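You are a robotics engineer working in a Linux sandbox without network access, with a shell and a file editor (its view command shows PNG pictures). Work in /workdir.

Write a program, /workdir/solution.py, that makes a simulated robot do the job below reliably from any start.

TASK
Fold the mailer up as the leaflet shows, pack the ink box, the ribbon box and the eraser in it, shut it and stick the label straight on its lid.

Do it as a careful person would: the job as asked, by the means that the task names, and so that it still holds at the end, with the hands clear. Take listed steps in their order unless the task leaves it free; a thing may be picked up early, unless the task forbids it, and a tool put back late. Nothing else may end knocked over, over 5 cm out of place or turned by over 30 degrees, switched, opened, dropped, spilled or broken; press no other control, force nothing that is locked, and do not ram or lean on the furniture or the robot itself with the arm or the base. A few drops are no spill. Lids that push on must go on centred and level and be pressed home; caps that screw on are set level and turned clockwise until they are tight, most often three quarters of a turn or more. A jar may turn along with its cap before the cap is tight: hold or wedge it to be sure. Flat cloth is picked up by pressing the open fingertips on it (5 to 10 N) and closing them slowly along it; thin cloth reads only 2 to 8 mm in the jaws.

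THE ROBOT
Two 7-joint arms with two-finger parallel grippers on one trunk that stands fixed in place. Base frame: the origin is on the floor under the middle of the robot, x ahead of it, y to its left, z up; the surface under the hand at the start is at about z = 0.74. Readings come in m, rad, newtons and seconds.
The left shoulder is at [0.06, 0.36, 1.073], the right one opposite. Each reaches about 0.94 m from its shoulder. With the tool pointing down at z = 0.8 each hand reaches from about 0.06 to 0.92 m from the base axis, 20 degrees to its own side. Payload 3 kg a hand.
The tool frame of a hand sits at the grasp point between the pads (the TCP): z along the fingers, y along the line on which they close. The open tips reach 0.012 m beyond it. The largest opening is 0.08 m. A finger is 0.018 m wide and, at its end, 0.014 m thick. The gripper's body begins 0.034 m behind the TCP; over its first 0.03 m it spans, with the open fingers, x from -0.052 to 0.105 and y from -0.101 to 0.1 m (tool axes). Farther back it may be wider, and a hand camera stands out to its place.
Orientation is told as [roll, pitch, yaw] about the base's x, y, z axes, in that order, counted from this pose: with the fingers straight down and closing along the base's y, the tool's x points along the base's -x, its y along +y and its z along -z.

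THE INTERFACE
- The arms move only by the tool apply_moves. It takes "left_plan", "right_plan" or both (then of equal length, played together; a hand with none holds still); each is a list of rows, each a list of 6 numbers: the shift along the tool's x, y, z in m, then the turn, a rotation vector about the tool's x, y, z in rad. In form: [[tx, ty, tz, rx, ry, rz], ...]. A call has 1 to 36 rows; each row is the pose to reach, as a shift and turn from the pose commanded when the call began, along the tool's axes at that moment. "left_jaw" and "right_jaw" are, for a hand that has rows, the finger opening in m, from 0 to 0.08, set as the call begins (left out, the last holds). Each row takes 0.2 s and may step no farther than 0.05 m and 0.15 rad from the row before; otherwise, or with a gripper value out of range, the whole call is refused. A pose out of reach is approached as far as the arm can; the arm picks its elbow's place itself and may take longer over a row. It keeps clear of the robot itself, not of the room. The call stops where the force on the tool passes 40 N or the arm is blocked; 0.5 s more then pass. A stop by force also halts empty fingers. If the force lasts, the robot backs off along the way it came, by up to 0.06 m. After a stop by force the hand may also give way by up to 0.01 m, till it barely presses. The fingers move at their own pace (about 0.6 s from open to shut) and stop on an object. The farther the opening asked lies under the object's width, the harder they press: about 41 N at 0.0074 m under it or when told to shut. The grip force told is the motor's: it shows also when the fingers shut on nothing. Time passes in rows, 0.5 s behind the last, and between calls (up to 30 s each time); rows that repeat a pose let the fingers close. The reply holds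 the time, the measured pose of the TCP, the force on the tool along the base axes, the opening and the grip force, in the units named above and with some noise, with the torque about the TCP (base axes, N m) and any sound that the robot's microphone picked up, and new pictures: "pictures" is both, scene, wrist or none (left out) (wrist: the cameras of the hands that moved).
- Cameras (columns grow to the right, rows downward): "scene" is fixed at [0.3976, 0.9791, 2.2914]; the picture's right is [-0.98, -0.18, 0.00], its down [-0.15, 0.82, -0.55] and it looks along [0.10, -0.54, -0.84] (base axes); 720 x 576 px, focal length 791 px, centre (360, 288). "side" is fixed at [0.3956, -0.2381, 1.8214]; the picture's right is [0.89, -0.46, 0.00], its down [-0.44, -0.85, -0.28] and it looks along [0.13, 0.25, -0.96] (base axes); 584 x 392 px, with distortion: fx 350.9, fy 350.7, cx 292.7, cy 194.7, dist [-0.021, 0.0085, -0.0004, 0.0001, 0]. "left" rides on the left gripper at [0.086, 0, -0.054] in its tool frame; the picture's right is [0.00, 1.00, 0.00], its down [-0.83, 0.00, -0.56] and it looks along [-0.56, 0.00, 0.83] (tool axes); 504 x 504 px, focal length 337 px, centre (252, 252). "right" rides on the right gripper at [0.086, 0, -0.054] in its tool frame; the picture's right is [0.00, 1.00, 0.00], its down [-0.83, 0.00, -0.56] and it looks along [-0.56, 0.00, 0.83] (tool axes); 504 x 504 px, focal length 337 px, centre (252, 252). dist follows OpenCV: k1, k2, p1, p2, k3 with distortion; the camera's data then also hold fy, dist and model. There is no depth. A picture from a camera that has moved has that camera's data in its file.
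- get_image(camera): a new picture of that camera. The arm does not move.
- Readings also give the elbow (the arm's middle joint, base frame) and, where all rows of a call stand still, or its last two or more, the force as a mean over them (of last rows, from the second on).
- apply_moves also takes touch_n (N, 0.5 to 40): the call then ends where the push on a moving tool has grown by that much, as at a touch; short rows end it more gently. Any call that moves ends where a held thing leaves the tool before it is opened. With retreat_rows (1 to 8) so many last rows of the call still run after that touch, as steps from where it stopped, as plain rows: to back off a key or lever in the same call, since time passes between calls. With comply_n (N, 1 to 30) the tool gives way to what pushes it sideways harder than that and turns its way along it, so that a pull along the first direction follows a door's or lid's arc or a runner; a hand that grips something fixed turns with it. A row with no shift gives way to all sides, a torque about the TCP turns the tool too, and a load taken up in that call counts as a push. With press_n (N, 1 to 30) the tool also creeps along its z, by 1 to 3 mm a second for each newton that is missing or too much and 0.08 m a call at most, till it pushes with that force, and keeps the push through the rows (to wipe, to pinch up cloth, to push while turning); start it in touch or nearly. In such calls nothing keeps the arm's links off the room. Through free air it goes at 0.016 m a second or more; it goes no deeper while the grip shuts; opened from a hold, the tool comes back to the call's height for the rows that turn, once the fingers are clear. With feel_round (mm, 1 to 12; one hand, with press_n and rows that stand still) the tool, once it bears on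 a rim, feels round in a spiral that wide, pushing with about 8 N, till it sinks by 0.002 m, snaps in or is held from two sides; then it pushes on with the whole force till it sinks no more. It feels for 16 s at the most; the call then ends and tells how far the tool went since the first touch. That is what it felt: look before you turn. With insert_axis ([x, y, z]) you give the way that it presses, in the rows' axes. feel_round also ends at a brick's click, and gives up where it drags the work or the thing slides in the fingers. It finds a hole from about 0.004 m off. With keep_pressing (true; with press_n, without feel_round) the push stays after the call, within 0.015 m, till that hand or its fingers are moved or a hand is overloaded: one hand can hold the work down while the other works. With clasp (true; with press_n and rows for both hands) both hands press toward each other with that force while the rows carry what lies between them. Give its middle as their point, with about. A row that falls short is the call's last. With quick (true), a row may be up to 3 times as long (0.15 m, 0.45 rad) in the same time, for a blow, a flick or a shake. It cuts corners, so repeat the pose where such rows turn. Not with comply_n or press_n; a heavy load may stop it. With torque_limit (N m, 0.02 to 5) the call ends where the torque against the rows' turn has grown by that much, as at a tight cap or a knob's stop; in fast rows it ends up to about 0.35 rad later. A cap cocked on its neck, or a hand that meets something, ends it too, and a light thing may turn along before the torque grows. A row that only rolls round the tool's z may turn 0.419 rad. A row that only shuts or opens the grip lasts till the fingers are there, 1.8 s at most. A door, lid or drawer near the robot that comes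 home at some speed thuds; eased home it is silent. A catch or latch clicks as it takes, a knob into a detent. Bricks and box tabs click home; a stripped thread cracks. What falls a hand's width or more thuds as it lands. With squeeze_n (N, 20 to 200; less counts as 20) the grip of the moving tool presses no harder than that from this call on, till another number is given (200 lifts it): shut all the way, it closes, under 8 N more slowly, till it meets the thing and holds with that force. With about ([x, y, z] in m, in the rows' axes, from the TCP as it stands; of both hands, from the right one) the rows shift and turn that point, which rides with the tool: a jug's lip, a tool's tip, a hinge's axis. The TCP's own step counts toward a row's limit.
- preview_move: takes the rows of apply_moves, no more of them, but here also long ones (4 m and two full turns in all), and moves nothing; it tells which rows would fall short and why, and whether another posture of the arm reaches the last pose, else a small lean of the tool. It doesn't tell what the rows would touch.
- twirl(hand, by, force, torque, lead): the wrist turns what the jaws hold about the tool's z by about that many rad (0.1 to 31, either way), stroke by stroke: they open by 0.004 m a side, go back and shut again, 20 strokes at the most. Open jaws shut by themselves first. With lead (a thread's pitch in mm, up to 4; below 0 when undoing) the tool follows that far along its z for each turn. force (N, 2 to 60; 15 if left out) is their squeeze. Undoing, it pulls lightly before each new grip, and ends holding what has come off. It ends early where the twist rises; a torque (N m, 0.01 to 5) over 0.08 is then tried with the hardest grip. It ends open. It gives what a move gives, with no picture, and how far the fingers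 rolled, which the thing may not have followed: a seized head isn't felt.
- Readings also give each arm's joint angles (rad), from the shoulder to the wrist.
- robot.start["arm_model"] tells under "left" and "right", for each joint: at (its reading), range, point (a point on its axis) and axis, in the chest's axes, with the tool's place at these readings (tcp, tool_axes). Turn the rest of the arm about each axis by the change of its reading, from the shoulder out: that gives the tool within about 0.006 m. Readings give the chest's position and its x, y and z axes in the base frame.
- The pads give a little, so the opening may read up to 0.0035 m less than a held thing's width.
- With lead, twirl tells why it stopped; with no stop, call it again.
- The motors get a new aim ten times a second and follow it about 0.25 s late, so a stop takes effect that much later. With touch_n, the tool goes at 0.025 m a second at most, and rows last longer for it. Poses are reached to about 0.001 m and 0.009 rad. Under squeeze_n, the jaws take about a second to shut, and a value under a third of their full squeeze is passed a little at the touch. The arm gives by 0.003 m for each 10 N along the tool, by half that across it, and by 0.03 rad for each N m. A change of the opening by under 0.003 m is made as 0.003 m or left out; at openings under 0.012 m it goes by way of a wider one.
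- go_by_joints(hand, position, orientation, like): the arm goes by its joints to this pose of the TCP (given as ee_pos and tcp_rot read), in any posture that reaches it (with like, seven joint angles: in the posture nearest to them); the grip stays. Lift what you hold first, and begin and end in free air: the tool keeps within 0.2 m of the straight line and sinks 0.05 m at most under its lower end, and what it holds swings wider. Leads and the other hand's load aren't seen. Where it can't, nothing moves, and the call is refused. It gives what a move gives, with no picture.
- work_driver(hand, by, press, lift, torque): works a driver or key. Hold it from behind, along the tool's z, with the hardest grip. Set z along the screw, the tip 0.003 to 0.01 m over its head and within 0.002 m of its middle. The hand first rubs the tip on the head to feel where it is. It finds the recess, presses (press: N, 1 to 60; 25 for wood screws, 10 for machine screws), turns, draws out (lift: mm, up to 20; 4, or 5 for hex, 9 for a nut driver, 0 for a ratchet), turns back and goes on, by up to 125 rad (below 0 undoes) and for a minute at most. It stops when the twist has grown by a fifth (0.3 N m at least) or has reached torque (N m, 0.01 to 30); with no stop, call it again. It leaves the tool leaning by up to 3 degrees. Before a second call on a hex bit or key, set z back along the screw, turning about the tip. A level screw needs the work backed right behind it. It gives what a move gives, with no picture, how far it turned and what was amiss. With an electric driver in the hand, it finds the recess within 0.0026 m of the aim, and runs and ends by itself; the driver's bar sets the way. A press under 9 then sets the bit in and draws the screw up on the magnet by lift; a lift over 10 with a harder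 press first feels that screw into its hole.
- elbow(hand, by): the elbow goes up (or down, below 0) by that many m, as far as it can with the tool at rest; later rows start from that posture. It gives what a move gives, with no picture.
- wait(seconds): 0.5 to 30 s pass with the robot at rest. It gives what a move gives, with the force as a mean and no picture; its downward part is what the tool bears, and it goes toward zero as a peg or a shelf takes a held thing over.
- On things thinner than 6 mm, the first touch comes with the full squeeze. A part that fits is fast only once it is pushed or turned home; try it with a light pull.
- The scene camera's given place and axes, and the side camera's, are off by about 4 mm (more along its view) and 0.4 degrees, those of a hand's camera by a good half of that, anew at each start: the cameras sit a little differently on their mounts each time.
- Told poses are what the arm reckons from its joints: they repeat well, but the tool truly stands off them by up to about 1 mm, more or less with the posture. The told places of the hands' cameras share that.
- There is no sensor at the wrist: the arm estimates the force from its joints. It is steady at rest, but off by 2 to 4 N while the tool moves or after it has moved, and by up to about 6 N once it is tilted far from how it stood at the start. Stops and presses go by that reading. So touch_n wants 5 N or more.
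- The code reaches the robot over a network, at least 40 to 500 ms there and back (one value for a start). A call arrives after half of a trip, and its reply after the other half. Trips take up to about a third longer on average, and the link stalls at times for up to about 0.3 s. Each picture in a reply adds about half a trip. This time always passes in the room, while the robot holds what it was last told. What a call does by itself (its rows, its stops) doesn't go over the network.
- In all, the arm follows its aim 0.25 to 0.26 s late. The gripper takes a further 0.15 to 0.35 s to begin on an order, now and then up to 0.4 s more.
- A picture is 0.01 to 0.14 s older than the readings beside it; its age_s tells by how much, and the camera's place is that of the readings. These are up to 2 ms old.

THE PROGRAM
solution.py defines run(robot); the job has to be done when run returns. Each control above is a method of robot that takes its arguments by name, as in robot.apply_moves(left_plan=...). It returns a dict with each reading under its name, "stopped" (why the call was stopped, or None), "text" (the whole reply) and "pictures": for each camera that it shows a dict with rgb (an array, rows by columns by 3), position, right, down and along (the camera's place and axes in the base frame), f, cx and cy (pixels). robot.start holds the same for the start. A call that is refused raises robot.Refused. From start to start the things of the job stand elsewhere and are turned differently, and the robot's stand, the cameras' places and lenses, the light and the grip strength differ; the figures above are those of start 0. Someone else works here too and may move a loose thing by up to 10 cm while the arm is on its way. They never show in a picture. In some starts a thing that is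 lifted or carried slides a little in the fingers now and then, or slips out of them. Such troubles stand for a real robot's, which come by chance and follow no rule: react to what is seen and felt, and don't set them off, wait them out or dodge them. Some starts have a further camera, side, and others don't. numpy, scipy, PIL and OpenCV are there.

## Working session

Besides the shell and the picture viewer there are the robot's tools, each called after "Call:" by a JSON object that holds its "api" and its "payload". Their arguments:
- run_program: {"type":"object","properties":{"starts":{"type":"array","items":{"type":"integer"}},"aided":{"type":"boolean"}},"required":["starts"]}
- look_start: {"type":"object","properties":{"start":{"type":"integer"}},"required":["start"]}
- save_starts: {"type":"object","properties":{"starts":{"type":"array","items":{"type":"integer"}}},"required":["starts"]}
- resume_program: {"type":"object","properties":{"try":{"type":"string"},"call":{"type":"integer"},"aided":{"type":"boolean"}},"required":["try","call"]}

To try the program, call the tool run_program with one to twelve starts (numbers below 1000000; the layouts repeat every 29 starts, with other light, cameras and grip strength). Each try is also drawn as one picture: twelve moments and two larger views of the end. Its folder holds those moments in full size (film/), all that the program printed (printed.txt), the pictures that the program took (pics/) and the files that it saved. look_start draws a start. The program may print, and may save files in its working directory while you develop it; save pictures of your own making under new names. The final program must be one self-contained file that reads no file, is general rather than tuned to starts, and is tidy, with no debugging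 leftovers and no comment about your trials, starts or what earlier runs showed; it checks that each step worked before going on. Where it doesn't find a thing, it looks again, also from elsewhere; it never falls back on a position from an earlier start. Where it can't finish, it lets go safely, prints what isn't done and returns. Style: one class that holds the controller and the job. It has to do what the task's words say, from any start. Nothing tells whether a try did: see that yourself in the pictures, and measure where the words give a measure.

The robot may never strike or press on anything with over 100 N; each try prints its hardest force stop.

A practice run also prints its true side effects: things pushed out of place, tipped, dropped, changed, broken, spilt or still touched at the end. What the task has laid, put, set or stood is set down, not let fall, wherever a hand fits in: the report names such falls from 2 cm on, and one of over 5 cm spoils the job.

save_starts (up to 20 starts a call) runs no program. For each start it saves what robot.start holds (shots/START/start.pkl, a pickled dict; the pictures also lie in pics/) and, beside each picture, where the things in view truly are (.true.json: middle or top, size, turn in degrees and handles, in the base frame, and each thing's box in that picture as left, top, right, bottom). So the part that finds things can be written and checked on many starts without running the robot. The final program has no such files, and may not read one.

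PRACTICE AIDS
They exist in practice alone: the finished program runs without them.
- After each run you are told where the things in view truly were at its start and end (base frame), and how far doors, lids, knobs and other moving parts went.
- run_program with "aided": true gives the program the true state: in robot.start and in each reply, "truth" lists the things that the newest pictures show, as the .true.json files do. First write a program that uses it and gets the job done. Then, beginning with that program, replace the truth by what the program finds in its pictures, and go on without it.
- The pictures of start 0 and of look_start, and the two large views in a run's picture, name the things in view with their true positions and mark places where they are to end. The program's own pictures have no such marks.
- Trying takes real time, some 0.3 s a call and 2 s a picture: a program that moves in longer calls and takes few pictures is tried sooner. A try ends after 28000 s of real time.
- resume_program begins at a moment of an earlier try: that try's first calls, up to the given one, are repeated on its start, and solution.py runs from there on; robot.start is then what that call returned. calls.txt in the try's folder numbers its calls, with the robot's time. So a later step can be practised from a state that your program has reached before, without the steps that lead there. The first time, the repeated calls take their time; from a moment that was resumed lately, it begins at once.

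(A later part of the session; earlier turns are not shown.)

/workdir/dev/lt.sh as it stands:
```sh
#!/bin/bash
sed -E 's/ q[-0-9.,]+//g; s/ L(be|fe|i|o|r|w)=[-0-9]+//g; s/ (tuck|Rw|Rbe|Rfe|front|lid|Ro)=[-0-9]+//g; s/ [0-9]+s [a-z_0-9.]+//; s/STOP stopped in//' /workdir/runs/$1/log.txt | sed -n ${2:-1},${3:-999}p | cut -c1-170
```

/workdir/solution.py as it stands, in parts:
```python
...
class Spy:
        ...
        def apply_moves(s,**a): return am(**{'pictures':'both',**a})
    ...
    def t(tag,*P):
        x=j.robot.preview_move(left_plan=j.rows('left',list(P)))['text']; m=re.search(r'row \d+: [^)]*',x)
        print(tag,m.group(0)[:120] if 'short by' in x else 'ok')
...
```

Call:
{"api": "run_program", "payload": {"starts": [390,393,398], "aided": true}}

```text
start 390: the program ran to its end; ended at 850 s after 364 calls; force stops 0; side effects: none; picture: runs/159_start390/film.png
truly, at the start (base frame, m): mailer middle [0.443, 0.005, 0.741], turned -114.0 degrees; ink box middle [0.408, 0.339, 0.749], turned -128.0 degrees; mailer inside top [0.447, 0.003, 0.743], turned -114.0 degrees; ribbon box middle [0.634, 0.24, 0.748], turned 126.0 degrees; eraser middle [0.56, -0.211, 0.748], turned 24.0 degrees; label middle [0.553, -0.317, 0.799], turned -121.0 degrees; label feeder middle [0.585, -0.336, 0.775], turned -121.0 degrees; mailer right lid wing middle [0.547, -0.154, 0.741], turned to 0.0 degrees (shut 90.0, open 0.0); mailer tuck flap middle [0.656, -0.09, 0.741], turned to -0.0 degrees (shut 90.0, open 0.0); mailer lid middle [0.588, -0.06, 0.741], turned to -0.0 degrees (shut 90.0, open 0.0); mailer right back ear middle [0.469, -0.13, 0.741], turned to 0.0 degrees (shut 90.0, open 0.0); mailer back wall middle [0.516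, -0.028, 0.741], turned to -0.0 degrees (shut 90.0, open 0.0); mailer left inner wall middle [0.518, 0.174, 0.741], turned to -0.0 degrees (shut 90.0, open 0.0); mailer right outer wall middle [0.394, -0.107, 0.741], turned to -0.0 degrees (shut 90.0, open 0.0); mailer right wall top middle [0.381, -0.136, 0.741], turned to -0.0 degrees (shut 90.0, open 0.0); mailer right inner wall middle [0.368, -0.164, 0.741], turned to -0.0 degrees (shut 90.0, open 0.0)
truly, at the end (base frame, m): mailer middle [0.443, 0.074, 0.741], turned -90.0 degrees; ink box middle [0.429, 0.408, 0.749], turned -129.0 degrees; mailer inside top [0.447, 0.074, 0.743], turned -90.0 degrees; ribbon box middle [0.639, 0.303, 0.748], turned 127.0 degrees; eraser middle [0.441, -0.283, 0.748], turned 24.0 degrees; label middle [0.553, -0.317, 0.799], turned -121.0 degrees; mailer right lid wing middle [0.519, -0.029, 0.843], turned to 0.0 degrees (shut 90.0, open 0.0); mailer left lid wing middle [0.519, 0.177, 0.843], turned to 0.0 degrees (shut 90.0, open 0.0); mailer tuck flap middle [0.555, 0.074, 0.908], turned to -1.4 degrees (shut 90.0, open 0.0); mailer right wall top middle [0.443, -0.016, 0.799], turned to 88.0 degrees (shut 90.0, open 0.0); mailer left wall top middle [0.443, 0.164, 0.799], turned to 88.3 degrees (shut 90.0, open 0.0); mailer lid middle [0.519, 0.074, 0.843], turned to -27.5 degrees (shut 90.0, open 0.0); mailer right back ear middle [0.473, -0.016, 0.769], turned to 89.4 degrees (shut 90.0, open 0.0); mailer left back ear middle [0.472, 0.164, 0.769], turned to 89.4 degrees (shut 90.0, open 0.0); mailer right outer wall middle [0.443, -0.02, 0.77], turned to 89.5 degrees (shut 90.0, open 0.0); mailer left outer wall middle [0.443, 0.167, 0.77], turned to 89.5 degrees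 (shut 90.0, open 0.0)
truly, parts that move: mailer right lid wing turns from 90 (shut) to 0 (open) degrees: 0 at the start, 0 to 0 on the way, 0 at the end; mailer tuck flap turns from 90 (shut) to 0 (open) degrees: -0 at the start, -2.7 to 8.4 on the way, -1.4 at the end; mailer lid turns from 90 (shut) to 0 (open) degrees: -0 at the start, -57.4 to 31.1 on the way, -27.5 at the end; mailer right back ear turns from 90 (shut) to 0 (open) degrees: 0 at the start, -2.2 to 146.1 on the way, 89.4 at the end; mailer back wall turns from 90 (shut) to 0 (open) degrees: -0 at the start, -0 to 90.1 on the way, 89.3 at the end; mailer left inner wall turns from 90 (shut) to 0 (open) degrees: -0 at the start, -0 to 154.6 on the way, 91 at the end; mailer right outer wall turns from 90 (shut) to 0 (open) degrees: -0 at the start, -0 to 90.6 on the way, 89.5 at the end; mailer right wall top turns from 90 (shut) to 0 (open) degrees: -0 at the start, -1.5 to 89.8 on the way, 88 at the end

start 393: the program ran to its end; ended at 771 s after 344 calls; force stops 0; side effects: none; picture: runs/159_start393/film.png
truly, at the start (base frame, m): mailer middle [0.454, -0.014, 0.741], turned -85.0 degrees; ink box middle [0.584, 0.256, 0.749], turned -146.0 degrees; mailer inside top [0.458, -0.014, 0.743], turned -85.0 degrees; ribbon box middle [0.611, 0.391, 0.748], turned 67.0 degrees; eraser middle [0.57, -0.343, 0.748], turned -16.0 degrees; label middle [0.652, -0.261, 0.799], turned -79.0 degrees; mailer left inner wall middle [0.439, 0.17, 0.741], turned to -0.0 degrees (shut 90.0, open 0.0); label feeder middle [0.689, -0.254, 0.775], turned -79.0 degrees; mailer left wall top middle [0.441, 0.139, 0.741], turned to -0.0 degrees (shut 90.0, open 0.0); mailer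 left back ear middle [0.523, 0.104, 0.741], turned to 0.0 degrees (shut 90.0, open 0.0); mailer left lid wing middle [0.604, 0.101, 0.741], turned to 0.0 degrees (shut 90.0, open 0.0); mailer right inner wall middle [0.469, -0.198, 0.741], turned to -0.0 degrees (shut 90.0, open 0.0); mailer left outer wall middle [0.444, 0.108, 0.741], turned to -0.0 degrees (shut 90.0, open 0.0); mailer right wall top middle [0.467, -0.167, 0.741], turned to -0.0 degrees (shut 90.0, open 0.0); mailer right back ear middle [0.542, -0.12, 0.741], turned to 0.0 degrees (shut 90.0, open 0.0); mailer right outer wall middle [0.464, -0.136, 0.741], turned to -0.0 degrees (shut 90.0, open 0.0)
truly, at the end (base frame, m): mailer middle [0.475, 0.083, 0.741], turned -89.0 degrees; ink box middle [0.658, 0.304, 0.749], turned -146.0 degrees; mailer inside top [0.479, 0.083, 0.743], turned -89.0 degrees; ribbon box middle [0.611, 0.391, 0.748], turned 67.0 degrees; eraser middle [0.57, -0.343, 0.748], turned -16.0 degrees; label middle [0.652, -0.261, 0.799], turned -79.0 degrees; mailer right lid wing middle [0.554, -0.018, 0.843], turned to -0.4 degrees (shut 90.0, open 0.0); mailer left lid wing middle [0.549, 0.187, 0.843], turned to 0.0 degrees (shut 90.0, open 0.0); mailer tuck flap middle [0.588, 0.085, 0.908], turned to -1.4 degrees (shut 90.0, open 0.0); mailer left wall top middle [0.473, 0.173, 0.799], turned to 88.9 degrees (shut 90.0, open 0.0); mailer right wall top middle [0.477, -0.007, 0.799], turned to 88.0 degrees (shut 90.0, open 0.0); mailer lid middle [0.551, 0.085, 0.842], turned to -27.8 degrees (shut 90.0, open 0.0); mailer left back ear middle [0.503, 0.174, 0.769], turned to 89.4 degrees (shut 90.0, open 0.0); mailer right back ear middle [0.506, -0.006, 0.769],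 turned to 89.4 degrees (shut 90.0, open 0.0); mailer left outer wall middle [0.473, 0.177, 0.77], turned to 89.5 degrees (shut 90.0, open 0.0); mailer right outer wall middle [0.477, -0.011, 0.77], turned to 89.5 degrees (shut 90.0, open 0.0)
truly, parts that move: mailer left inner wall turns from 90 (shut) to 0 (open) degrees: -0 at the start, -0 to 154.2 on the way, 90.3 at the end; mailer left wall top turns from 90 (shut) to 0 (open) degrees: -0 at the start, -0.4 to 90.2 on the way, 88.9 at the end; mailer left back ear turns from 90 (shut) to 0 (open) degrees: 0 at the start, 0 to 145.9 on the way, 89.4 at the end; mailer left lid wing turns from 90 (shut) to 0 (open) degrees: 0 at the start, 0 to 0 on the way, 0 at the end; mailer right inner wall turns from 90 (shut) to 0 (open) degrees: -0 at the start, -0.1 to 154.5 on the way, 91.2 at the end; mailer left outer wall turns from 90 (shut) to 0 (open) degrees: -0 at the start, -0.1 to 90.4 on the way, 89.5 at the end; mailer right wall top turns from 90 (shut) to 0 (open) degrees: -0 at the start, -0.6 to 90 on the way, 88 at the end; mailer right back ear turns from 90 (shut) to 0 (open) degrees: 0 at the start, 0 to 146.8 on the way, 89.4 at the end

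start 398: the program ran to its end; ended at 818 s after 360 calls; force stops 0; side effects: none; picture: runs/159_start398/film.png
truly, at the start (base frame, m): mailer middle [0.463, -0.05, 0.741], turned -19.0 degrees; ink box middle [0.431, 0.293, 0.749], turned -175.0 degrees; mailer inside top [0.465, -0.046, 0.743], turned -19.0 degrees; ribbon box middle [0.598, 0.248, 0.748], turned -90.0 degrees; eraser middle [0.61, -0.281, 0.748], turned -3.0 degrees; label middle [0.481, -0.416, 0.799], turned -74.0 degrees; label feeder middle [0.517, -0.406, 0.775], turned -74.0 degrees; mailer tuck flap middle [0.538, 0.171, 0.741], turned to -0.0 degrees (shut 90.0, open 0.0); mailer lid middle [0.514, 0.1, 0.741], turned to -0.0 degrees (shut 90.0, open 0.0); mailer left lid wing middle [0.417, 0.133, 0.741], turned to 0.0 degrees (shut 90.0, open 0.0); mailer right front ear middle [0.545, -0.16, 0.741], turned to -0.0 degrees (shut 90.0, open 0.0); mailer back wall middle [0.489, 0.026, 0.741], turned to -0.0 degrees (shut 90.0, open 0.0); mailer right lid wing middle [0.612, 0.068, 0.741], turned to 0.0 degrees (shut 90.0, open 0.0); mailer left back ear middle [0.382, 0.06, 0.741], turned to 0.0 degrees (shut 90.0, open 0.0); mailer right back ear middle [0.595, -0.012, 0.741], turned to 0.0 degrees (shut 90.0, open 0.0); mailer right inner wall middle [0.638, -0.109, 0.741], turned to -0.0 degrees (shut 90.0, open 0.0)
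truly, at the end (base frame, m): mailer middle [0.455, 0.039, 0.741], turned -90.0 degrees; ink box middle [0.429, 0.36, 0.749], turned -176.0 degrees; mailer inside top [0.459, 0.039, 0.743], turned -90.0 degrees; ribbon box middle [0.62, 0.28, 0.748], turned -90.0 degrees; eraser middle [0.61, -0.281, 0.748], turned -3.0 degrees; label middle [0.481, -0.416, 0.799], turned -74.0 degrees; mailer right lid wing middle [0.532, -0.063, 0.843], turned to -0.2 degrees (shut 90.0, open 0.0); mailer left lid wing middle [0.53, 0.143, 0.843], turned to 0.0 degrees (shut 90.0, open 0.0); mailer tuck flap middle [0.567, 0.04, 0.908], turned to -1.4 degrees (shut 90.0, open 0.0); mailer right wall top middle [0.456, -0.051, 0.799], turned to 88.6 degrees (shut 90.0, open 0.0); mailer left wall top middle [0.454, 0.129, 0.799], turned to 88.4 degrees (shut 90.0, open 0.0); mailer lid middle [0.531, 0.04, 0.842], turned to -27.8 degrees (shut 90.0, open 0.0); mailer right back ear middle [0.485, -0.051, 0.769], turned to 89.4 degrees (shut 90.0, open 0.0); mailer left back ear middle [0.484, 0.13, 0.769], turned to 89.4 degrees (shut 90.0, open 0.0); mailer right outer wall middle [0.456, -0.054, 0.77], turned to 89.5 degrees (shut 90.0, open 0.0); mailer left outer wall middle [0.454, 0.133, 0.77], turned to 89.5 degrees (shut 90.0, open 0.0)
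truly, parts that move: mailer tuck flap turns from 90 (shut) to 0 (open) degrees: -0 at the start, -2.8 to 9.2 on the way, -1.4 at the end; mailer lid turns from 90 (shut) to 0 (open) degrees: -0 at the start, -58.2 to 34.9 on the way, -27.8 at the end; mailer left lid wing turns from 90 (shut) to 0 (open) degrees: 0 at the start, 0 to 0 on the way, 0 at the end; mailer right front ear turns from 90 (shut) to 0 (open) degrees: -0 at the start, -34.2 to 146.8 on the way, 89.4 at the end; mailer back wall turns from 90 (shut) to 0 (open) degrees: -0 at the start, -0 to 90.3 on the way, 89.3 at the end; mailer right lid wing turns from 90 (shut) to 0 (open) degrees: 0 at the start, -0.2 to 0.2 on the way, -0.2 at the end; mailer left back ear turns from 90 (shut) to 0 (open) degrees: 0 at the start, -0.9 to 149.6 on the way, 89.4 at the end; mailer right back ear turns from 90 (shut) to 0 (open) degrees: 0 at the start, -0.9 to 144.9 on the way, 89.4 at the end
```

```bash
cd /workdir; for s in 390 393 398; do echo == $s; grep 'latch' runs/159_start$s/log.txt | sed -E 's/ q[-0-9.,]+//g; s/ (tuck|Rw|Lw|Rbe|Rfe|Lbe|Lfe|front|lid|Ro|Lo)=[-0-9]+//g; s/ [0-9]+s [a-z_0-9.]+//' | cut -c1-150; done; sed -n 345,395p runs/158_start390/calls.txt | tr '\n' ';' | sed 's/ s apply_moves//g'
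```

```text
== 390
[289] R(68.0,-18.8,15.7) F(1,3,7) o24.0g1 M(-16,-0,1 y2 t0) back=87 Ri=74 Rr=89
[290] R(70.5,-20.3,17.6) F(-1,1,4) o16.7g4 M(-17,-0,2 y1 t0) back=87 Ri=95 Rr=76
[291] R(72.0,-20.4,18.8) F(3,-0,-0) o9.0g32 M(-18,1,2 y0 t0) back=88 Ri=110 Rr=70 STOP stopped in row 3 (right hand): the held thing left the tool; th
[292] R(72.1,-20.3,18.7) F(2,0,1) o12.2g1 M(-18,-1,2 y1 t0) back=86 Ri=108 Rr=68
[293] R(72.1,-20.6,19.0) F(1,-0,2) o9.3g9 M(-19,-1,2 y1 t0) back=85 Ri=111 Rr=69
[294] R(71.6,-19.2,18.1) F(3,-3,13) o9.3g9 M(-19,-0,2 y1 t0) back=86 Ri=111 Rr=69
[295] L(-85.2,61.2,46.6) F(0,5,-2) o79.4g0 M(-19,-0,2 y1 t0) back=88 Ri=110 Rr=70
[296] R(71.4,-19.1,17.1) F(5,-3,19) o9.5g10 M(-19,-0,2 y1 t0) back=88 Ri=102 Rr=78
[297] L(-85.2,59.1,47.1) F(0,4,-3) o79.5g0 M(-20,-0,2 y1 t0) back=90 Ri=100 Rr=80 | heard: click
[298] R(70.5,-18.8,16.0) F(3,-3,14) o29.6g0 M(-20,-1,2 y2 t0) back=90 Ri=95 Rr=86
[299] R(70.1,-18.3,15.1) F(4,-3,20) o29.6g0 M(-19,-1,2 y2 t0) back=90 Ri=91 Rr=89
[345] L(-84.9,-19.1,15.2) F(5,2,3) o23.6g0 M(0,1,1 y-0 t0) Li=78 Lr=87 Ri=91 Rr=88
[346] L(-87.7,-19.8,17.1) F(5,-2,-0) o15.8g0 M(0,1,1 y1 t0) Li=100 Lr=73 Ri=91 Rr=88 STOP stopped in row 5 (left hand): the held thing left the tool; 
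[347] R(64.7,-50.4,22.6) F(1,-1,12) o2.7g32 M(0,1,1 y1 t0) Li=100 Lr=72 Ri=91 Rr=88
[348] L(-89.1,-19.7,17.3) F(3,-1,-1) o15.8g1 M(0,2,1 y-0 t0) Li=103 Lr=71 Ri=91 Rr=88
[349] L(-90.1,-19.5,19.3) F(4,-0,-2) o11.9g0 M(0,2,2 y-0 t0) Li=110 Lr=68 Ri=91 Rr=88
[350] L(-90.2,-19.6,19.4) F(3,0,-2) o9.3g5 M(0,2,2 y-0 t0) Li=112 Lr=68 Ri=91 Rr=88
[351] L(-89.9,-19.1,17.1) F(-1,-1,9) o9.3g4 M(0,2,1 y-0 t0) Li=109 Lr=71 Ri=91 Rr=88
[352] L(-90.1,-19.0,15.7) F(-3,-2,16) o9.5g6 M(0,2,1 y-0 t0) Li=99 Lr=82 Ri=91 Rr=88 | heard: click
[353] L(-89.6,-18.8,15.4) F(2,-1,11) o30.5g0 M(0,2,1 y-0 t0) Li=97 Lr=84 Ri=91 Rr=88
[354] L(-88.8,-18.2,14.7) F(1,-4,20) o30.5g0 M(0,2,1 y-0 t0) Li=91 Lr=89 Ri=91 Rr=88
== 393
[267] R(67.4,-19.0,16.6) F(4,2,6) o23.9g0 M(-17,-4,1 y3 t0) back=83 Ri=83 Rr=80 STOP stopped in row 7 (right hand): the held thing left the tool; the 
[268] R(67.5,-19.2,16.4) F(3,-0,7) o23.6g1 M(-17,-4,1 y3 t0) back=82 Ri=83 Rr=81
[269] R(70.3,-20.8,17.4) F(-2,0,3) o14.4g3 M(-18,-4,1 y1 t0) back=84 Ri=101 Rr=72
[270] R(72.7,-19.7,18.2) F(-1,-2,-0) o11.8g1 M(-17,-4,2 y2 t0) back=83 Ri=108 Rr=70 STOP stopped in row 4 (right hand): the held thing left the tool; 
[271] R(72.7,-19.7,19.1) F(-1,-2,-0) o11.8g0 M(-17,-4,2 y2 t0) back=83 Ri=108 Rr=70
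[272] R(71.9,-20.4,19.3) F(0,-1,1) o9.5g8 M(-19,-4,2 y1 t1) back=83 Ri=111 Rr=69
[273] R(71.8,-20.1,17.8) F(2,-3,12) o9.5g8 M(-19,-4,2 y2 t0) back=83 Ri=111 Rr=69
[274] L(-85.3,60.2,45.7) F(-2,3,-0) o79.4g0 M(-19,-5,2 y2 t0) back=84 Ri=111 Rr=69
[275] R(71.7,-19.5,17.1) F(4,-4,18) o9.5g9 M(-19,-4,2 y2 t0) back=84 Ri=106 Rr=74
[276] L(-85.5,58.6,46.0) F(-3,4,1) o79.4g0 M(-19,-4,2 y2 t0) back=86 Ri=105 Rr=75
[277] R(71.4,-19.3,16.5) F(4,-3,21) o9.9g10 M(-19,-4,2 y2 t0) back=87 Ri=100 Rr=80 | heard: click
[278] R(70.8,-19.1,15.9) F(-0,-2,9) o29.6g0 M(-19,-4,1 y2 t0) back=88 Ri=95 Rr=85
[279] R(70.3,-18.7,14.9) F(1,-4,19) o29.6g0 M(-19,-4,1 y2 t0) back=88 Ri=91 Rr=89
[325] L(-83.9,-17.9,16.2) F(5,2,7) o23.9g0 M(-0,1,1 y1 t0) Li=74 Lr=89 Ri=91 Rr=88
[326] L(-87.4,-19.1,17.7) F(5,2,2) o16.7g3 M(-1,0,1 y1 t0) Li=95 Lr=76 Ri=91 Rr=88
[327] L(-89.7,-19.7,18.5) F(3,1,1) o11.8g0 M(-1,0,2 y1 t0) Li=108 Lr=70 Ri=91 Rr=88 STOP stopped in row 4 (left hand): the held thing left the tool; t
[328] R(64.6,-50.4,23.4) F(-2,-2,12) o2.7g43 M(-1,0,2 y1 t0) Li=108 Lr=69 Ri=91 Rr=88
[329] L(-89.4,-19.9,19.7) F(2,0,-0) o11.8g1 M(-1,1,2 y-0 t0) Li=108 Lr=69 Ri=91 Rr=88
[330] L(-90.1,-19.5,19.8) F(1,-0,2) o9.1g9 M(-0,1,1 y-0 t0) Li=112 Lr=68 Ri=91 Rr=88
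[331] L(-90.0,-19.2,18.0) F(-1,-3,13) o9.1g8 M(-0,1,1 y-0 t0) Li=108 Lr=72 Ri=91 Rr=88
[332] L(-90.0,-19.1,16.9) F(-3,-4,19) o9.5g9 M(-0,1,1 y-0 t0) Li=99 Lr=82 Ri=91 Rr=88 | heard: click
[333] L(-89.0,-18.9,15.7) F(-0,-2,14) o30.4g0 M(-0,1,1 y-0 t0) Li=92 Lr=88 Ri=91 Rr=88
[334] L(-88.8,-18.4,15.3) F(-2,-5,24) o30.4g0 M(-0,1,1 y-0 t0) Li=90 Lr=90 Ri=91 Rr=88
== 398
[278] R(67.8,-18.1,15.3) F(1,2,5) o24.3g3 M(-15,-2,1 y2 t0) back=85 Ri=74 Rr=89
[279] R(69.7,-19.5,17.0) F(-3,-1,2) o17.6g13 M(-16,-1,2 y-0 t1) back=86 Ri=92 Rr=78
[280] R(72.1,-18.8,18.3) F(-2,-1,0) o12.5g0 M(-17,-2,2 y1 t0) back=85 Ri=110 Rr=66 STOP stopped in row 4 (right hand): the held thing left the tool; t
[281] R(72.0,-20.4,19.3) F(-1,1,-0) o12.2g0 M(-17,-4,2 y1 t0) back=83 Ri=110 Rr=66
[282] R(72.0,-20.5,19.2) F(-2,1,0) o9.0g17 M(-18,-3,2 y1 t0) back=84 Ri=112 Rr=68
[283] R(71.6,-20.4,18.1) F(1,-3,14) o9.0g18 M(-18,-3,2 y1 t0) back=84 Ri=112 Rr=68
[284] L(-84.8,60.3,47.0) F(-1,4,-1) o79.7g0 M(-19,-3,2 y1 t0) back=85 Ri=112 Rr=68
[285] R(71.3,-20.0,17.7) F(1,-7,21) o9.3g17 M(-19,-3,2 y1 t0) back=85 Ri=111 Rr=69
[286] L(-85.1,57.9,47.2) F(-0,5,-1) o80.0g0 M(-19,-3,2 y1 t0) back=88 Ri=108 Rr=72
[287] R(70.8,-19.6,17.2) F(2,-4,23) o9.3g18 M(-19,-3,2 y1 t0) back=88 Ri=108 Rr=73
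[288] L(-85.5,55.5,47.4) F(-0,6,-1) o79.7g0 M(-19,-3,2 y1 t0) back=90 Ri=105 Rr=75
[289] R(71.0,-19.3,16.3) F(3,-6,28) o9.3g18 M(-19,-3,2 y1 t0) back=90 Ri=100 Rr=80 | heard: click
[290] R(70.9,-19.0,15.1) F(-0,-0,9) o30.4g0 M(-19,-4,2 y2 t0) back=90 Ri=90 Rr=90
[291] R(70.3,-18.5,14.8) F(0,-3,19) o30.4g0 M(-18,-4,2 y2 t0) back=90 Ri=90 Rr=90
[340] L(-85.0,-19.1,16.1) F(2,3,4) o23.7g0 M(1,1,1 y0 t0) Li=80 Lr=85 Ri=91 Rr=89
[341] L(-88.2,-20.8,17.5) F(4,1,0) o15.7g1 M(-0,0,2 y0 t0) Li=101 Lr=72 Ri=91 Rr=89 STOP stopped in row 5 (left hand): the held thing left the tool; t
[342] R(65.1,-50.2,23.4) F(-1,1,11) o2.6g39 M(-0,0,2 y0 t0) Li=101 Lr=72 Ri=91 Rr=89
[343] L(-88.6,-20.1,17.6) F(2,0,-0) o15.7g0 M(-0,1,2 y0 t0) Li=102 Lr=71 Ri=91 Rr=89
[344] L(-90.0,-19.7,18.8) F(2,0,-1) o11.8g0 M(-0,1,2 y0 t0) Li=110 Lr=69 Ri=91 Rr=89
[345] L(-90.0,-19.6,18.8) F(2,0,-1) o9.3g6 M(1,1,2 y0 t0) Li=111 Lr=69 Ri=91 Rr=89
[346] L(-90.0,-19.2,17.5) F(-1,-3,10) o9.3g6 M(1,1,1 y0 t0) Li=109 Lr=71 Ri=91 Rr=89
[347] L(-90.1,-18.8,16.3) F(-1,-4,15) o9.3g6 M(1,1,1 y0 t0) Li=100 Lr=81 Ri=91 Rr=89 | heard: click
[348] L(-88.7,-18.7,15.9) F(2,-2,11) o30.4g0 M(1,1,1 y0 t0) Li=98 Lr=83 Ri=91 Rr=89
[349] L(-88.7,-18.1,15.2) F(1,-4,19) o30.4g0 M(1,1,1 y0 t0) Li=91 Lr=89 Ri=91 Rr=89
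345 812.5 s go_by_joints;346 814.5;347 816.1;348 818.8;349 821.0;350 822.9;351 824.7;352 827.9;353 830.8;354 832.2;355 834.0;356 835.9;357 837.5;358 842.7;359 845.1;360 849.0;361 853.6;362 855.6;363 858.2;364 860.1;365 865.0;366 866.6;367 868.5;368 871.3;369 875.6;370 877.6;371 879.4;372 881.3;373 882.9;374 886.0;375 891.2;376 892.8;377 895.1;378 896.5;379 899.0;380 901.0;381 902.8;382 904.2;383 906.0;384 908.2;385 910.4;386 912.3;387 913.6;388 915.0;389 917.9;390 919.7;391 921.6;392 924.2;393 926.0;394 928.7;395 930.8;
```

```bash
cd /workdir; python3 - <<'E'
from PIL import Image,ImageDraw
L=[(390,[395,460]),(393,[331,392]),(398,[355,418])]
W=Image.new('RGB',(4*400,3*400))
for r,(s,cs) in enumerate(L):
    k=0
    for c in cs:
        for h in('left','right'):
            im=Image.open(f'runs/158_start{s}/pics/{c}_{h}.png').resize((400,400)); ImageDraw.Draw(im).text((4,4),f'{s} {c} {h}',fill='yellow'); W.paste(im,(400*k,400*r)); k+=1
W.save('tmp/a.png')
E
```

```text
(no output)
```

View /workdir/tmp/a.png

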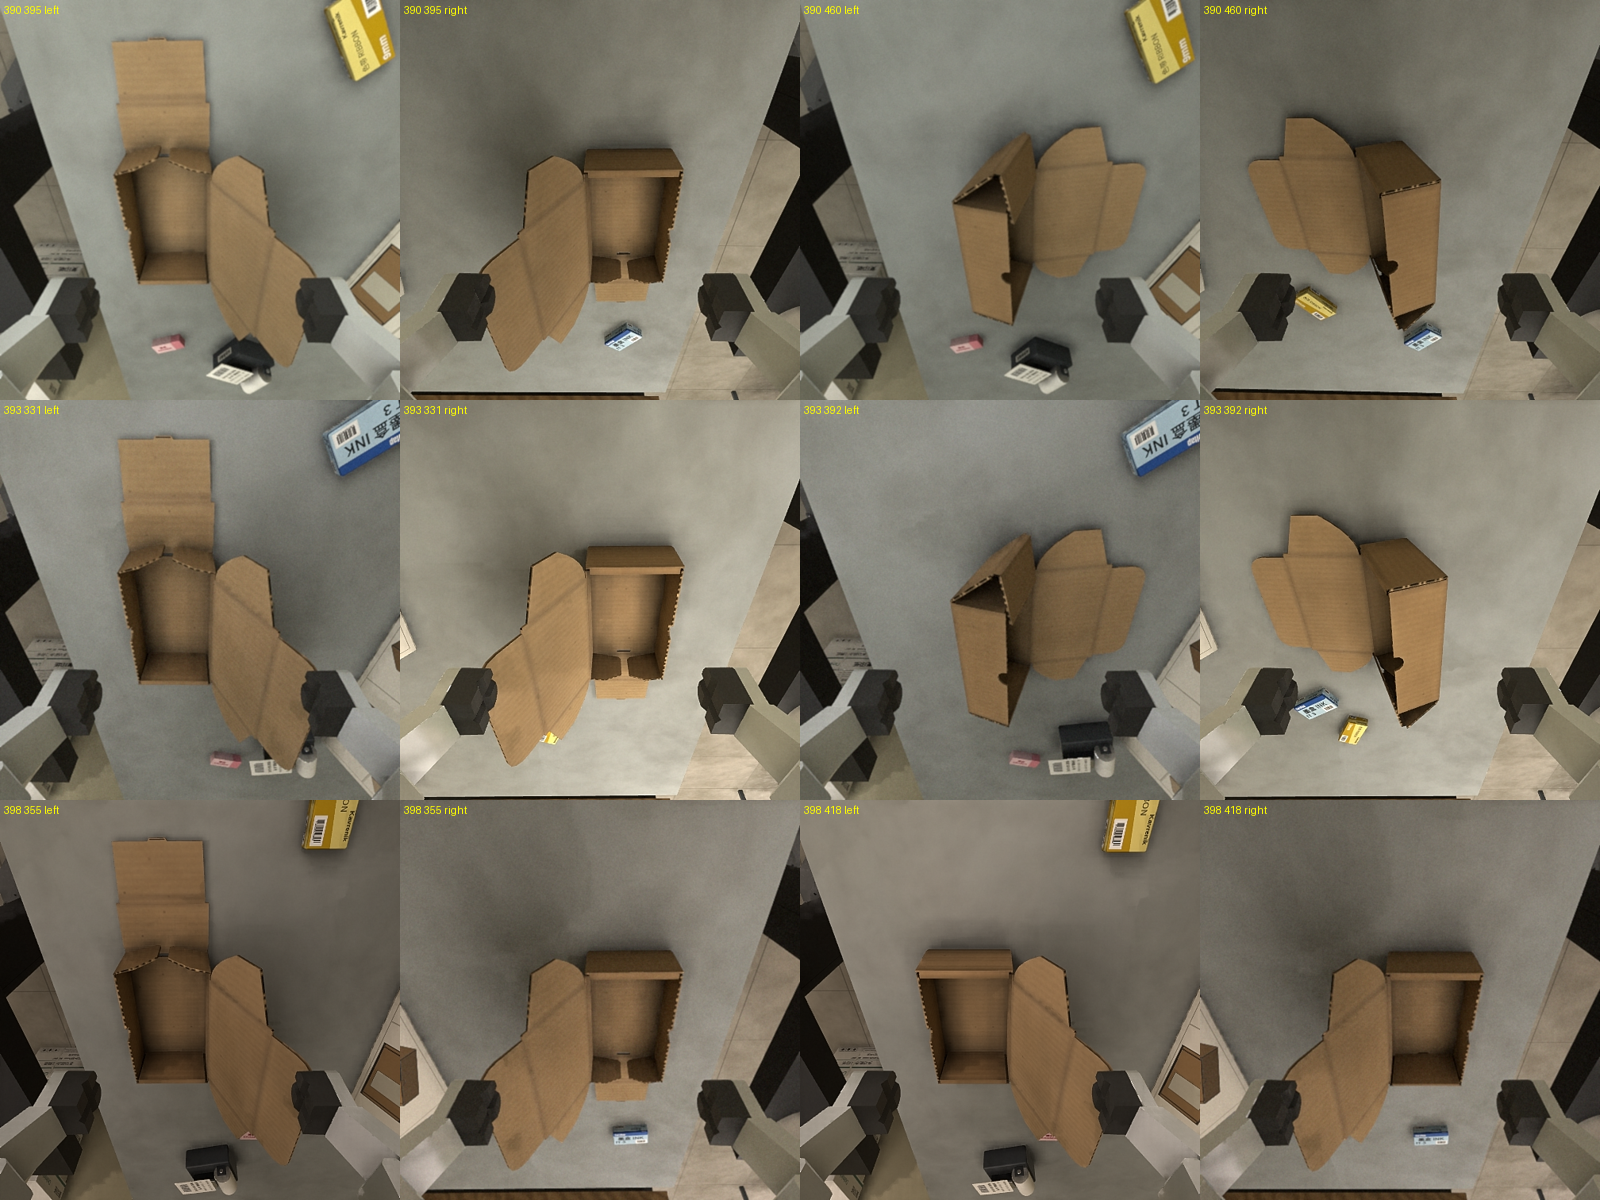

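```bash
cd /workdir; d(){ awk -v a=$2 -v b=$3 'NR>=a&&NR<=b{printf "%d:%.1f%s ",$1,$2-p,($4=="apply_moves"?"":substr($4,1,2))} {p=$2}' runs/$1/calls.txt; echo; echo; }; d 158_start390 415 460; d 158_start393 350 392; d 158_start398 375 418; awk '{print $1,$2,$3}' runs/159_start390/log.txt | sed -n 322,364p | awk '{t=$2+0; printf "%s %s ",$1,$3} END{print ""}'; d 159_start390 320 364
```

```text
415:1.4 416:1.0 417:2.2 418:1.4 419:1.1 420:2.5 421:1.4 422:1.4 423:1.5 424:1.0 

350:2.1 351:1.3 352:1.2 353:1.3 354:0.9 355:2.0 356:1.3 357:1.0 358:2.2 359:1.3 360:1.0 

375:3.0 376:1.9 377:1.9 378:1.3 379:2.4 380:1.4 381:0.9 382:1.7 383:1.9 384:2.2 385:1.3 386:2.6 387:2.1 388:1.9 389:2.8 390:2.0 391:1.9 392:1.4 393:2.2 394:1.3 395:1.0 396:1.7 397:3.5 398:2.0 399:0.9 400:2.2 401:2.0 402:2.4 403:5.0 404:3.3 405:2.8 406:2.1 407:2.0 408:1.4 409:2.1 410:1.8go 411:1.5 412:1.0 413:3.1 414:1.3go 415:1.4 416:5.2 417:1.1 418:2.0 

[321] fold_inner.bite [322] fold_inner.bite [323] fold_inner.bite [324] feel.nudge [325] feel.nudge [326] fold_side.fold_inner [327] fold_side.fold_inner [328] fold_side.fold_inner [329] fold_side.fold_inner [330] fold_side.fold_inner [331] fold_side.lift_outer [332] fold_side.lift_outer [333] fold_side.lift_outer [334] fold_side.lift_outer [335] fold_side.lift_outer [336] fold_side.push_outer [337] fold_side.push_outer [338] fold_side.push_outer [339] fold_side.push_outer [340] fold_side.push_outer [341] fold_side.push_outer [342] fold_side.push_outer [343] fold_side.palm [344] fold_side.palm [345] latch.palm [346] latch.palm [347] latch.palm [348] latch.palm [349] latch.palm [350] latch.palm [351] latch.palm [352] latch.palm [353] latch.palm [354] latch.palm [355] fold_side.let_go [356] let_go.glide [357] fold_side.lift [358] lift.settle [359] travel.glide [360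] travel.glide [361] travel.glide [362] travel.straighten [363] travel.glide 
320:1.8 321:3.3 322:2.8 323:1.4 324:1.9 325:1.6 326:5.2 327:2.4 328:3.9 329:4.6 330:2.1 331:2.6 332:1.8 333:4.9 334:1.6 335:2.0 336:2.6 337:4.2 338:2.0 339:1.9 340:1.8 341:1.7 342:3.0 343:5.2 344:1.7 345:2.6 346:2.0 347:1.5 348:1.8 349:1.9 350:1.6 351:2.2 352:1.9 353:1.8 354:1.9 355:2.6 356:2.0 357:1.5 358:2.0 359:2.8 360:1.6 361:4.3 362:1.8go 363:1.4 364:1.0 
```

```bash
cd /workdir; d(){ awk -v a=$2 -v b=$3 'NR>=a&&NR<=b{printf "%d:%.1f%s ",$1,$2-p,($4=="apply_moves"?"":substr($4,1,2))} {p=$2}' runs/$1/calls.txt; echo; echo; }; d 158_start390 372 412; d 158_start393 310 350; d 158_start398 335 376
```

```text
372:1.9 373:1.6 374:3.1 375:5.2 376:1.6 377:2.3 378:1.4 379:2.5 380:2.0 381:1.8 382:1.4 383:1.8 384:2.2 385:2.2 386:1.9 387:1.3 388:1.4 389:2.9 390:1.8 391:1.9 392:2.6 393:1.8 394:2.7 395:2.1 396:1.6 397:2.0 398:2.6 399:1.7 400:4.2 401:1.8go 402:1.5 403:1.0 404:2.0 405:1.4 406:1.0 407:1.5 408:1.0 409:2.4 410:1.4 411:1.1 412:2.1 

310:2.0 311:2.5 312:4.1 313:2.0 314:1.7 315:1.7 316:1.6 317:3.7 318:5.2 319:1.5 320:2.6 321:1.9 322:1.7 323:2.0 324:2.1 325:1.8 326:1.2 327:1.4 328:2.9 329:1.8 330:2.3 331:1.7 332:2.8 333:1.9 334:1.6 335:1.9 336:2.5 337:1.6 338:4.1 339:1.8go 340:1.3 341:1.0 342:1.5 343:1.3 344:1.0 345:1.4 346:0.9 347:2.3 348:1.3 349:0.9 350:2.1 

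335:1.8 336:1.5 337:2.9 338:5.2 339:1.6 340:2.6 341:1.6 342:1.4 343:1.7 344:1.8 345:2.1 346:2.1 347:1.8 348:1.8 349:1.1 350:1.3 351:3.2 352:2.4 353:1.7 354:2.6 355:1.9 356:1.6 357:1.9 358:2.7 359:1.5go 360:1.5 361:4.2 362:1.9go 363:1.3 364:1.0 365:3.9 366:1.5 367:3.2 368:1.9 369:1.0 370:2.4 371:2.1 372:2.4 373:1.9 374:3.2 375:3.0 376:1.9 
```

```bash
cd /workdir; cat > dev/peek.py <<'E'
import numpy as np
def run(robot):
    s=robot.start
    for h in('left','right'): print(h,np.round(1e3*np.array(s[h+'_ee_pos']),1),np.round(np.degrees(s[h+'_tcp_rot'])),s[h+'_wrist_force'],s.get(h+'_mean force'),s[h+'_opening'],s[h+'_grasp_force'])
    print(s.get('stopped'),[l for l in s['text'].split('\n') if 'heard' in l])
    T={}
    for c in('scene','right','left'):
        r=robot.get_image(camera=c); T.update({t['name']:t for t in r['truth']})
    print(T['mailer']['centre'],T['mailer']['yaw'],T['mailer']['tilt'],{n[7:]:round(t['now']) for n,t in T.items() if 'now' in t})
E
cp dev/peek.py solution.py
```

```text
(no output)
```

Call:
{"api": "resume_program", "payload": {"try": "158_start390", "call": 385, "aided": true}}

```text
start 390: the program ran to its end; ended at 912 s after 3 calls; force stops 0; side effects: mo box front is still touched; mo box left side is still touched; mo box left inner is still touched; picture: runs/160_start390/film.png
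truly, at the start (base frame, m): mailer middle [0.443, 0.005, 0.741], turned -114.0 degrees; ink box middle [0.408, 0.339, 0.749], turned -128.0 degrees; mailer inside top [0.447, 0.003, 0.743], turned -114.0 degrees; ribbon box middle [0.634, 0.24, 0.748], turned 126.0 degrees; eraser middle [0.56, -0.211, 0.748], turned 24.0 degrees; label middle [0.553, -0.317, 0.799], turned -121.0 degrees; label feeder middle [0.585, -0.336, 0.775], turned -121.0 degrees; mailer right lid wing middle [0.547, -0.154, 0.741], turned to 0.0 degrees (shut 90.0, open 0.0); mailer tuck flap middle [0.656, -0.09, 0.741], turned to -0.0 degrees (shut 90.0, open 0.0); mailer lid middle [0.588, -0.06, 0.741], turned to -0.0 degrees (shut 90.0, open 0.0); mailer right back ear middle [0.469, -0.13, 0.741], turned to 0.0 degrees (shut 90.0, open 0.0); mailer back wall middle [0.516, -0.028, 0.741], turned to -0.0 degrees (shut 90.0, open 0.0); mailer left inner wall middle [0.518, 0.174, 0.741], turned to -0.0 degrees (shut 90.0, open 0.0); mailer right outer wall middle [0.394, -0.107, 0.741], turned to -0.0 degrees (shut 90.0, open 0.0); mailer right wall top middle [0.381, -0.136, 0.741], turned to -0.0 degrees (shut 90.0, open 0.0); mailer right inner wall middle [0.368, -0.164, 0.741], turned to -0.0 degrees (shut 90.0, open 0.0)
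truly, at the end (base frame, m): mailer middle [0.448, 0.072, 0.741], turned -88.0 degrees; ink box middle [0.429, 0.398, 0.749], turned -128.0 degrees; mailer inside top [0.452, 0.072, 0.743], turned -88.0 degrees; ribbon box middle [0.638, 0.292, 0.748], turned 127.0 degrees; eraser middle [0.421, -0.291, 0.748], turned 23.0 degrees; label middle [0.553, -0.317, 0.799], turned -121.0 degrees; mailer left front ear middle [0.416, 0.161, 0.769], turned to 89.6 degrees (shut 90.0, open 0.0); mailer left outer wall middle [0.445, 0.165, 0.77], turned to 90.1 degrees (shut 90.0, open 0.0); mailer left inner wall middle [0.445, 0.159, 0.773], turned to 112.4 degrees (shut 90.0, open 0.0); mailer right front ear middle [0.421, -0.019, 0.769], turned to 89.4 degrees (shut 90.0, open 0.0); mailer left wall top middle [0.445, 0.162, 0.8], turned to 67.6 degrees (shut 90.0, open 0.0); mailer left back ear middle [0.475, 0.163, 0.769], turned to 89.6 degrees (shut 90.0, open 0.0); mailer right inner wall middle [0.45, -0.015, 0.771], turned to 90.6 degrees (shut 90.0, open 0.0); mailer right outer wall middle [0.45, -0.022, 0.77], turned to 89.5 degrees (shut 90.0, open 0.0); mailer right wall top middle [0.45, -0.018, 0.799], turned to 88.7 degrees (shut 90.0, open 0.0); mailer front wall middle [0.396, 0.07, 0.77], turned to 90.0 degrees (shut 90.0, open 0.0)
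truly, parts that move: mailer right lid wing turns from 90 (shut) to 0 (open) degrees: 0 at the start, -0.5 to 0 on the way, -0.5 at the end; mailer tuck flap turns from 90 (shut) to 0 (open) degrees: -0 at the start, -2.6 to 8.8 on the way, -1.5 at the end; mailer lid turns from 90 (shut) to 0 (open) degrees: -0 at the start, -58.1 to 35 on the way, -28.4 at the end; mailer right back ear turns from 90 (shut) to 0 (open) degrees: 0 at the start, -1 to 148.5 on the way, 89.4 at the end; mailer back wall turns from 90 (shut) to 0 (open) degrees: -0 at the start, -0 to 91.3 on the way, 88.1 at the end; mailer left inner wall turns from 90 (shut) to 0 (open) degrees: -0 at the start, -0 to 154.5 on the way, 112.4 at the end; mailer right outer wall turns from 90 (shut) to 0 (open) degrees: -0 at the start, -0 to 90.5 on the way, 89.5 at the end; mailer right wall top turns from 90 (shut) to 0 (open) degrees: -0 at the start, -1.5 to 90.6 on the way, 88.7 at the end
left [425.2 161.5 771.4] [-0.  6.  2.] [-4.2, 1.7, 14.8] [-4.24, 1.67, 15.32] 0.0091 20.8
right [398.    3.2 774.1] [-0. -8. 92.] [-0.6, 1.7, 9.8] [-0.42, 1.78, 9.63] 0.0027 31.6
None []
[0.448, 0.072, 0.741] -88.0 0 {'left front ear': 90, 'left outer wall': 90, 'left inner wall': 112, 'right front ear': 89, 'left wall top': 68, 'left back ear': 90, 'right inner wall': 91, 'right outer wall': 90, 'front wall': 90, 'right back ear': 89, 'right wall top': 89}
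```

```bash
cd /workdir; grep -n -A6 'def holds' src/*.py; python3 - <<'E'
import glob,re
rows=[]
for f in sorted(glob.glob('runs/1[1-5][0-9]_*/log.txt')):
    L=[l for l in open(f) if 'latch.' in l]
    for h in 'RL':
        seq=[]
        for l in L:
            if 'latch.palm' not in l: continue
            m=re.match(r'\[(\d+)\] \S+ \S+ '+h+r'\(([-\d.]+),([-\d.]+),([-\d.]+)\) F\(([-\d]+),([-\d]+),([-\d]+)\) o([\d.]+)g(\d+)',l)
            if m and float(m[8])<10.5: seq.append((float(m[4]),int(m[7]),float(m[8]),int(m[9]),'click' in l,'40' in l.split('STOP')[-1][:90] and 'STOP' in l))
        if seq: rows.append((h,max(s[3] for s in seq),max(s[1] for s in seq),any(s[4] for s in seq),len(seq),f.split('/')[1],min(s[2] for s in seq)))
for h in 'RL':
    print(h,' '.join(f"g{r[1]}/F{r[2]}{'' if r[3] else '!'+r[5]}" for r in sorted(rows) if r[0]==h))
E
```

```text
src/d_table.py:313:    def holds(self, name, span):
src/d_table.py-314-        return abs(1000 * self.reading[name + '_opening'] - span) < 7
src/d_table.py-315-
src/d_table.py-316-    def let_go(self, name, play=12):
src/d_table.py-317-        """Opens the jaws a little, draws the fingers out along their length and lifts the hand."""
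src/d_table.py-318-        self.move({name: [self.aim[name]]}, rest=4, jaw=min(round(1000 * self.reading[name + '_opening']) + play, 80))
src/d_table.py-319-        clear = self.aim[name] @ pose([0, 0, -50])
R g17/F32!146_start362 g21/F17 g22/F26!156_start384 g23/F19 g29/F26 g32/F19!159_start390 g38/F25 g39/F28 g43/F21 g43/F27
L g6/F15 g6/F16 g6/F21 g7/F13 g7/F17 g8/F15 g8/F19 g9/F19 g28/F34
```

```bash
cd /workdir; cat > dev/exp_latch.py <<'E'
import numpy as np
from scipy.spatial.transform import Rotation
def run(robot):
    s=robot.start
    R=Rotation.from_euler('xyz',s['left_tcp_rot']).as_matrix()@np.diag([-1,1,-1])
    def step(dz,jaw=None,rest=3):
        v=R.T@[0,0,-dz/1000]; n=max(int(np.ceil(abs(dz)/1.5)),1)
        rows=[[*(v*(i+1)/n),0,0,0] for i in range(n)]; rows+=[rows[-1]]*rest
        r=robot.apply_moves(left_plan=rows,**({'left_jaw':jaw/1000} if jaw else {}))
        T={t['name']:t for t in r.get('truth',[])}
        print(dz,jaw,'z %.1f'%(r['left_ee_pos'][2]*1000-752),np.round(r['left_wrist_force']),'o%.1f g%.0f'%(r['left_opening']*1000,r['left_grasp_force']),'click' in r['text'],(r['stopped'] or '')[:70],{n[12:]:round(t['now']) for n,t in T.items() if 'now' in t and 'left' in n and 'wall' in n})
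        return r
    PLAN
E
python3 - <<'E'
s=open('/workdir/dev/exp_latch.py').read().replace('PLAN','''for dz in (3,2,2,2,1.5):
        if 'click' in step(dz)['text']: break
    step(-4,30,4)''')
open('/workdir/solution.py','w').write(s)
E
```

```text
(no output)
```

Call:
{"api": "resume_program", "payload": {"try": "158_start390", "call": 385, "aided": true}}

```text
start 390: the program ran to its end; ended at 916 s after 3 calls; force stops 0; side effects: mo box front is still touched; mo box left roll is still touched; picture: runs/161_start390/film.png
truly, at the start (base frame, m): mailer middle [0.443, 0.005, 0.741], turned -114.0 degrees; ink box middle [0.408, 0.339, 0.749], turned -128.0 degrees; mailer inside top [0.447, 0.003, 0.743], turned -114.0 degrees; ribbon box middle [0.634, 0.24, 0.748], turned 126.0 degrees; eraser middle [0.56, -0.211, 0.748], turned 24.0 degrees; label middle [0.553, -0.317, 0.799], turned -121.0 degrees; label feeder middle [0.585, -0.336, 0.775], turned -121.0 degrees; mailer right lid wing middle [0.547, -0.154, 0.741], turned to 0.0 degrees (shut 90.0, open 0.0); mailer tuck flap middle [0.656, -0.09, 0.741], turned to -0.0 degrees (shut 90.0, open 0.0); mailer lid middle [0.588, -0.06, 0.741], turned to -0.0 degrees (shut 90.0, open 0.0); mailer right back ear middle [0.469, -0.13, 0.741], turned to 0.0 degrees (shut 90.0, open 0.0); mailer back wall middle [0.516, -0.028, 0.741], turned to -0.0 degrees (shut 90.0, open 0.0); mailer left inner wall middle [0.518, 0.174, 0.741], turned to -0.0 degrees (shut 90.0, open 0.0); mailer right outer wall middle [0.394, -0.107, 0.741], turned to -0.0 degrees (shut 90.0, open 0.0); mailer right wall top middle [0.381, -0.136, 0.741], turned to -0.0 degrees (shut 90.0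, open 0.0); mailer right inner wall middle [0.368, -0.164, 0.741], turned to -0.0 degrees (shut 90.0, open 0.0)
truly, at the end (base frame, m): mailer middle [0.448, 0.072, 0.741], turned -88.0 degrees; ink box middle [0.429, 0.398, 0.749], turned -128.0 degrees; ribbon box middle [0.638, 0.292, 0.748], turned 127.0 degrees; label middle [0.553, -0.317, 0.799], turned -121.0 degrees; mailer left front ear middle [0.416, 0.161, 0.769], turned to 89.6 degrees (shut 90.0, open 0.0); mailer left inner wall middle [0.446, 0.158, 0.771], turned to 91.5 degrees (shut 90.0, open 0.0); mailer left outer wall middle [0.445, 0.165, 0.77], turned to 90.1 degrees (shut 90.0, open 0.0); mailer left wall top middle [0.445, 0.161, 0.799], turned to 88.9 degrees (shut 90.0, open 0.0); mailer left back ear middle [0.475, 0.162, 0.769], turned to 89.6 degrees (shut 90.0, open 0.0); mailer right outer wall middle [0.451, -0.022, 0.77], turned to 89.5 degrees (shut 90.0, open 0.0); mailer right wall top middle [0.45, -0.019, 0.799], turned to 88.7 degrees (shut 90.0, open 0.0); mailer front wall middle [0.396, 0.07, 0.77], turned to 89.9 degrees (shut 90.0, open 0.0); mailer back wall middle [0.5, 0.073, 0.77], turned to 89.2 degrees (shut 90.0, open 0.0); mailer left lid wing middle [0.521, 0.176, 0.843], turned to 0.0 degrees (shut 90.0, open 0.0); mailer lid middle [0.524, 0.074, 0.842], turned to -27.7 degrees (shut 90.0, open 0.0); mailer tuck flap middle [0.56, 0.075, 0.908], turned to -1.4 degrees (shut 90.0, open 0.0)
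truly, parts that move: mailer right lid wing turns from 90 (shut) to 0 (open) degrees: 0 at the start, 0 to 0 on the way, 0 at the end; mailer tuck flap turns from 90 (shut) to 0 (open) degrees: -0 at the start, -1.4 to -0 on the way, -1.4 at the end; mailer lid turns from 90 (shut) to 0 (open) degrees: -0 at the start, -27.8 to -0 on the way, -27.7 at the end; mailer right back ear turns from 90 (shut) to 0 (open) degrees: 0 at the start, 0 to 0 on the way, 0 at the end; mailer back wall turns from 90 (shut) to 0 (open) degrees: -0 at the start, -0 to 89.2 on the way, 89.2 at the end; mailer left inner wall turns from 90 (shut) to 0 (open) degrees: -0 at the start, -0 to 112.4 on the way, 91.5 at the end; mailer right outer wall turns from 90 (shut) to 0 (open) degrees: -0 at the start, -0 to 89.5 on the way, 89.5 at the end; mailer right wall top turns from 90 (shut) to 0 (open) degrees: -0 at the start, -0 to 88.7 on the way, 88.7 at the end
3 None z 19.1 [-6.  3. 22.] o9.1 g20 False  {'outer wall': 90, 'inner wall': 111, 'wall top': 69}
2 None z 15.2 [-3.  3. 18.] o9.3 g6 True  {'outer wall': 90, 'inner wall': 96, 'wall top': 84}
-4 30 z 14.8 [-1. -1.  4.] o30.5 g0 False  {'inner wall': 92, 'outer wall': 90, 'wall top': 89}
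```

```bash
cd /workdir; python3 - <<'E'
s=open('/workdir/dev/exp_latch.py').read().replace('PLAN','''step(3); step(2,13); step(0); z=55
    for _ in range(3):
        r=step(2); z-=2
        if r['left_wrist_force'][2]>30: break
    print('retry',z)
    step(z-61,24); step(-3,16); step(0); step(-2,12); step(0); step(0,9); step(0)
    for dz in (6,3,2,2,2,1.5):
        if 'click' in step(dz)['text']: break
    step(-2,30,4)''')
open('/workdir/solution.py','w').write(s)
E
```

```text
(no output)
```

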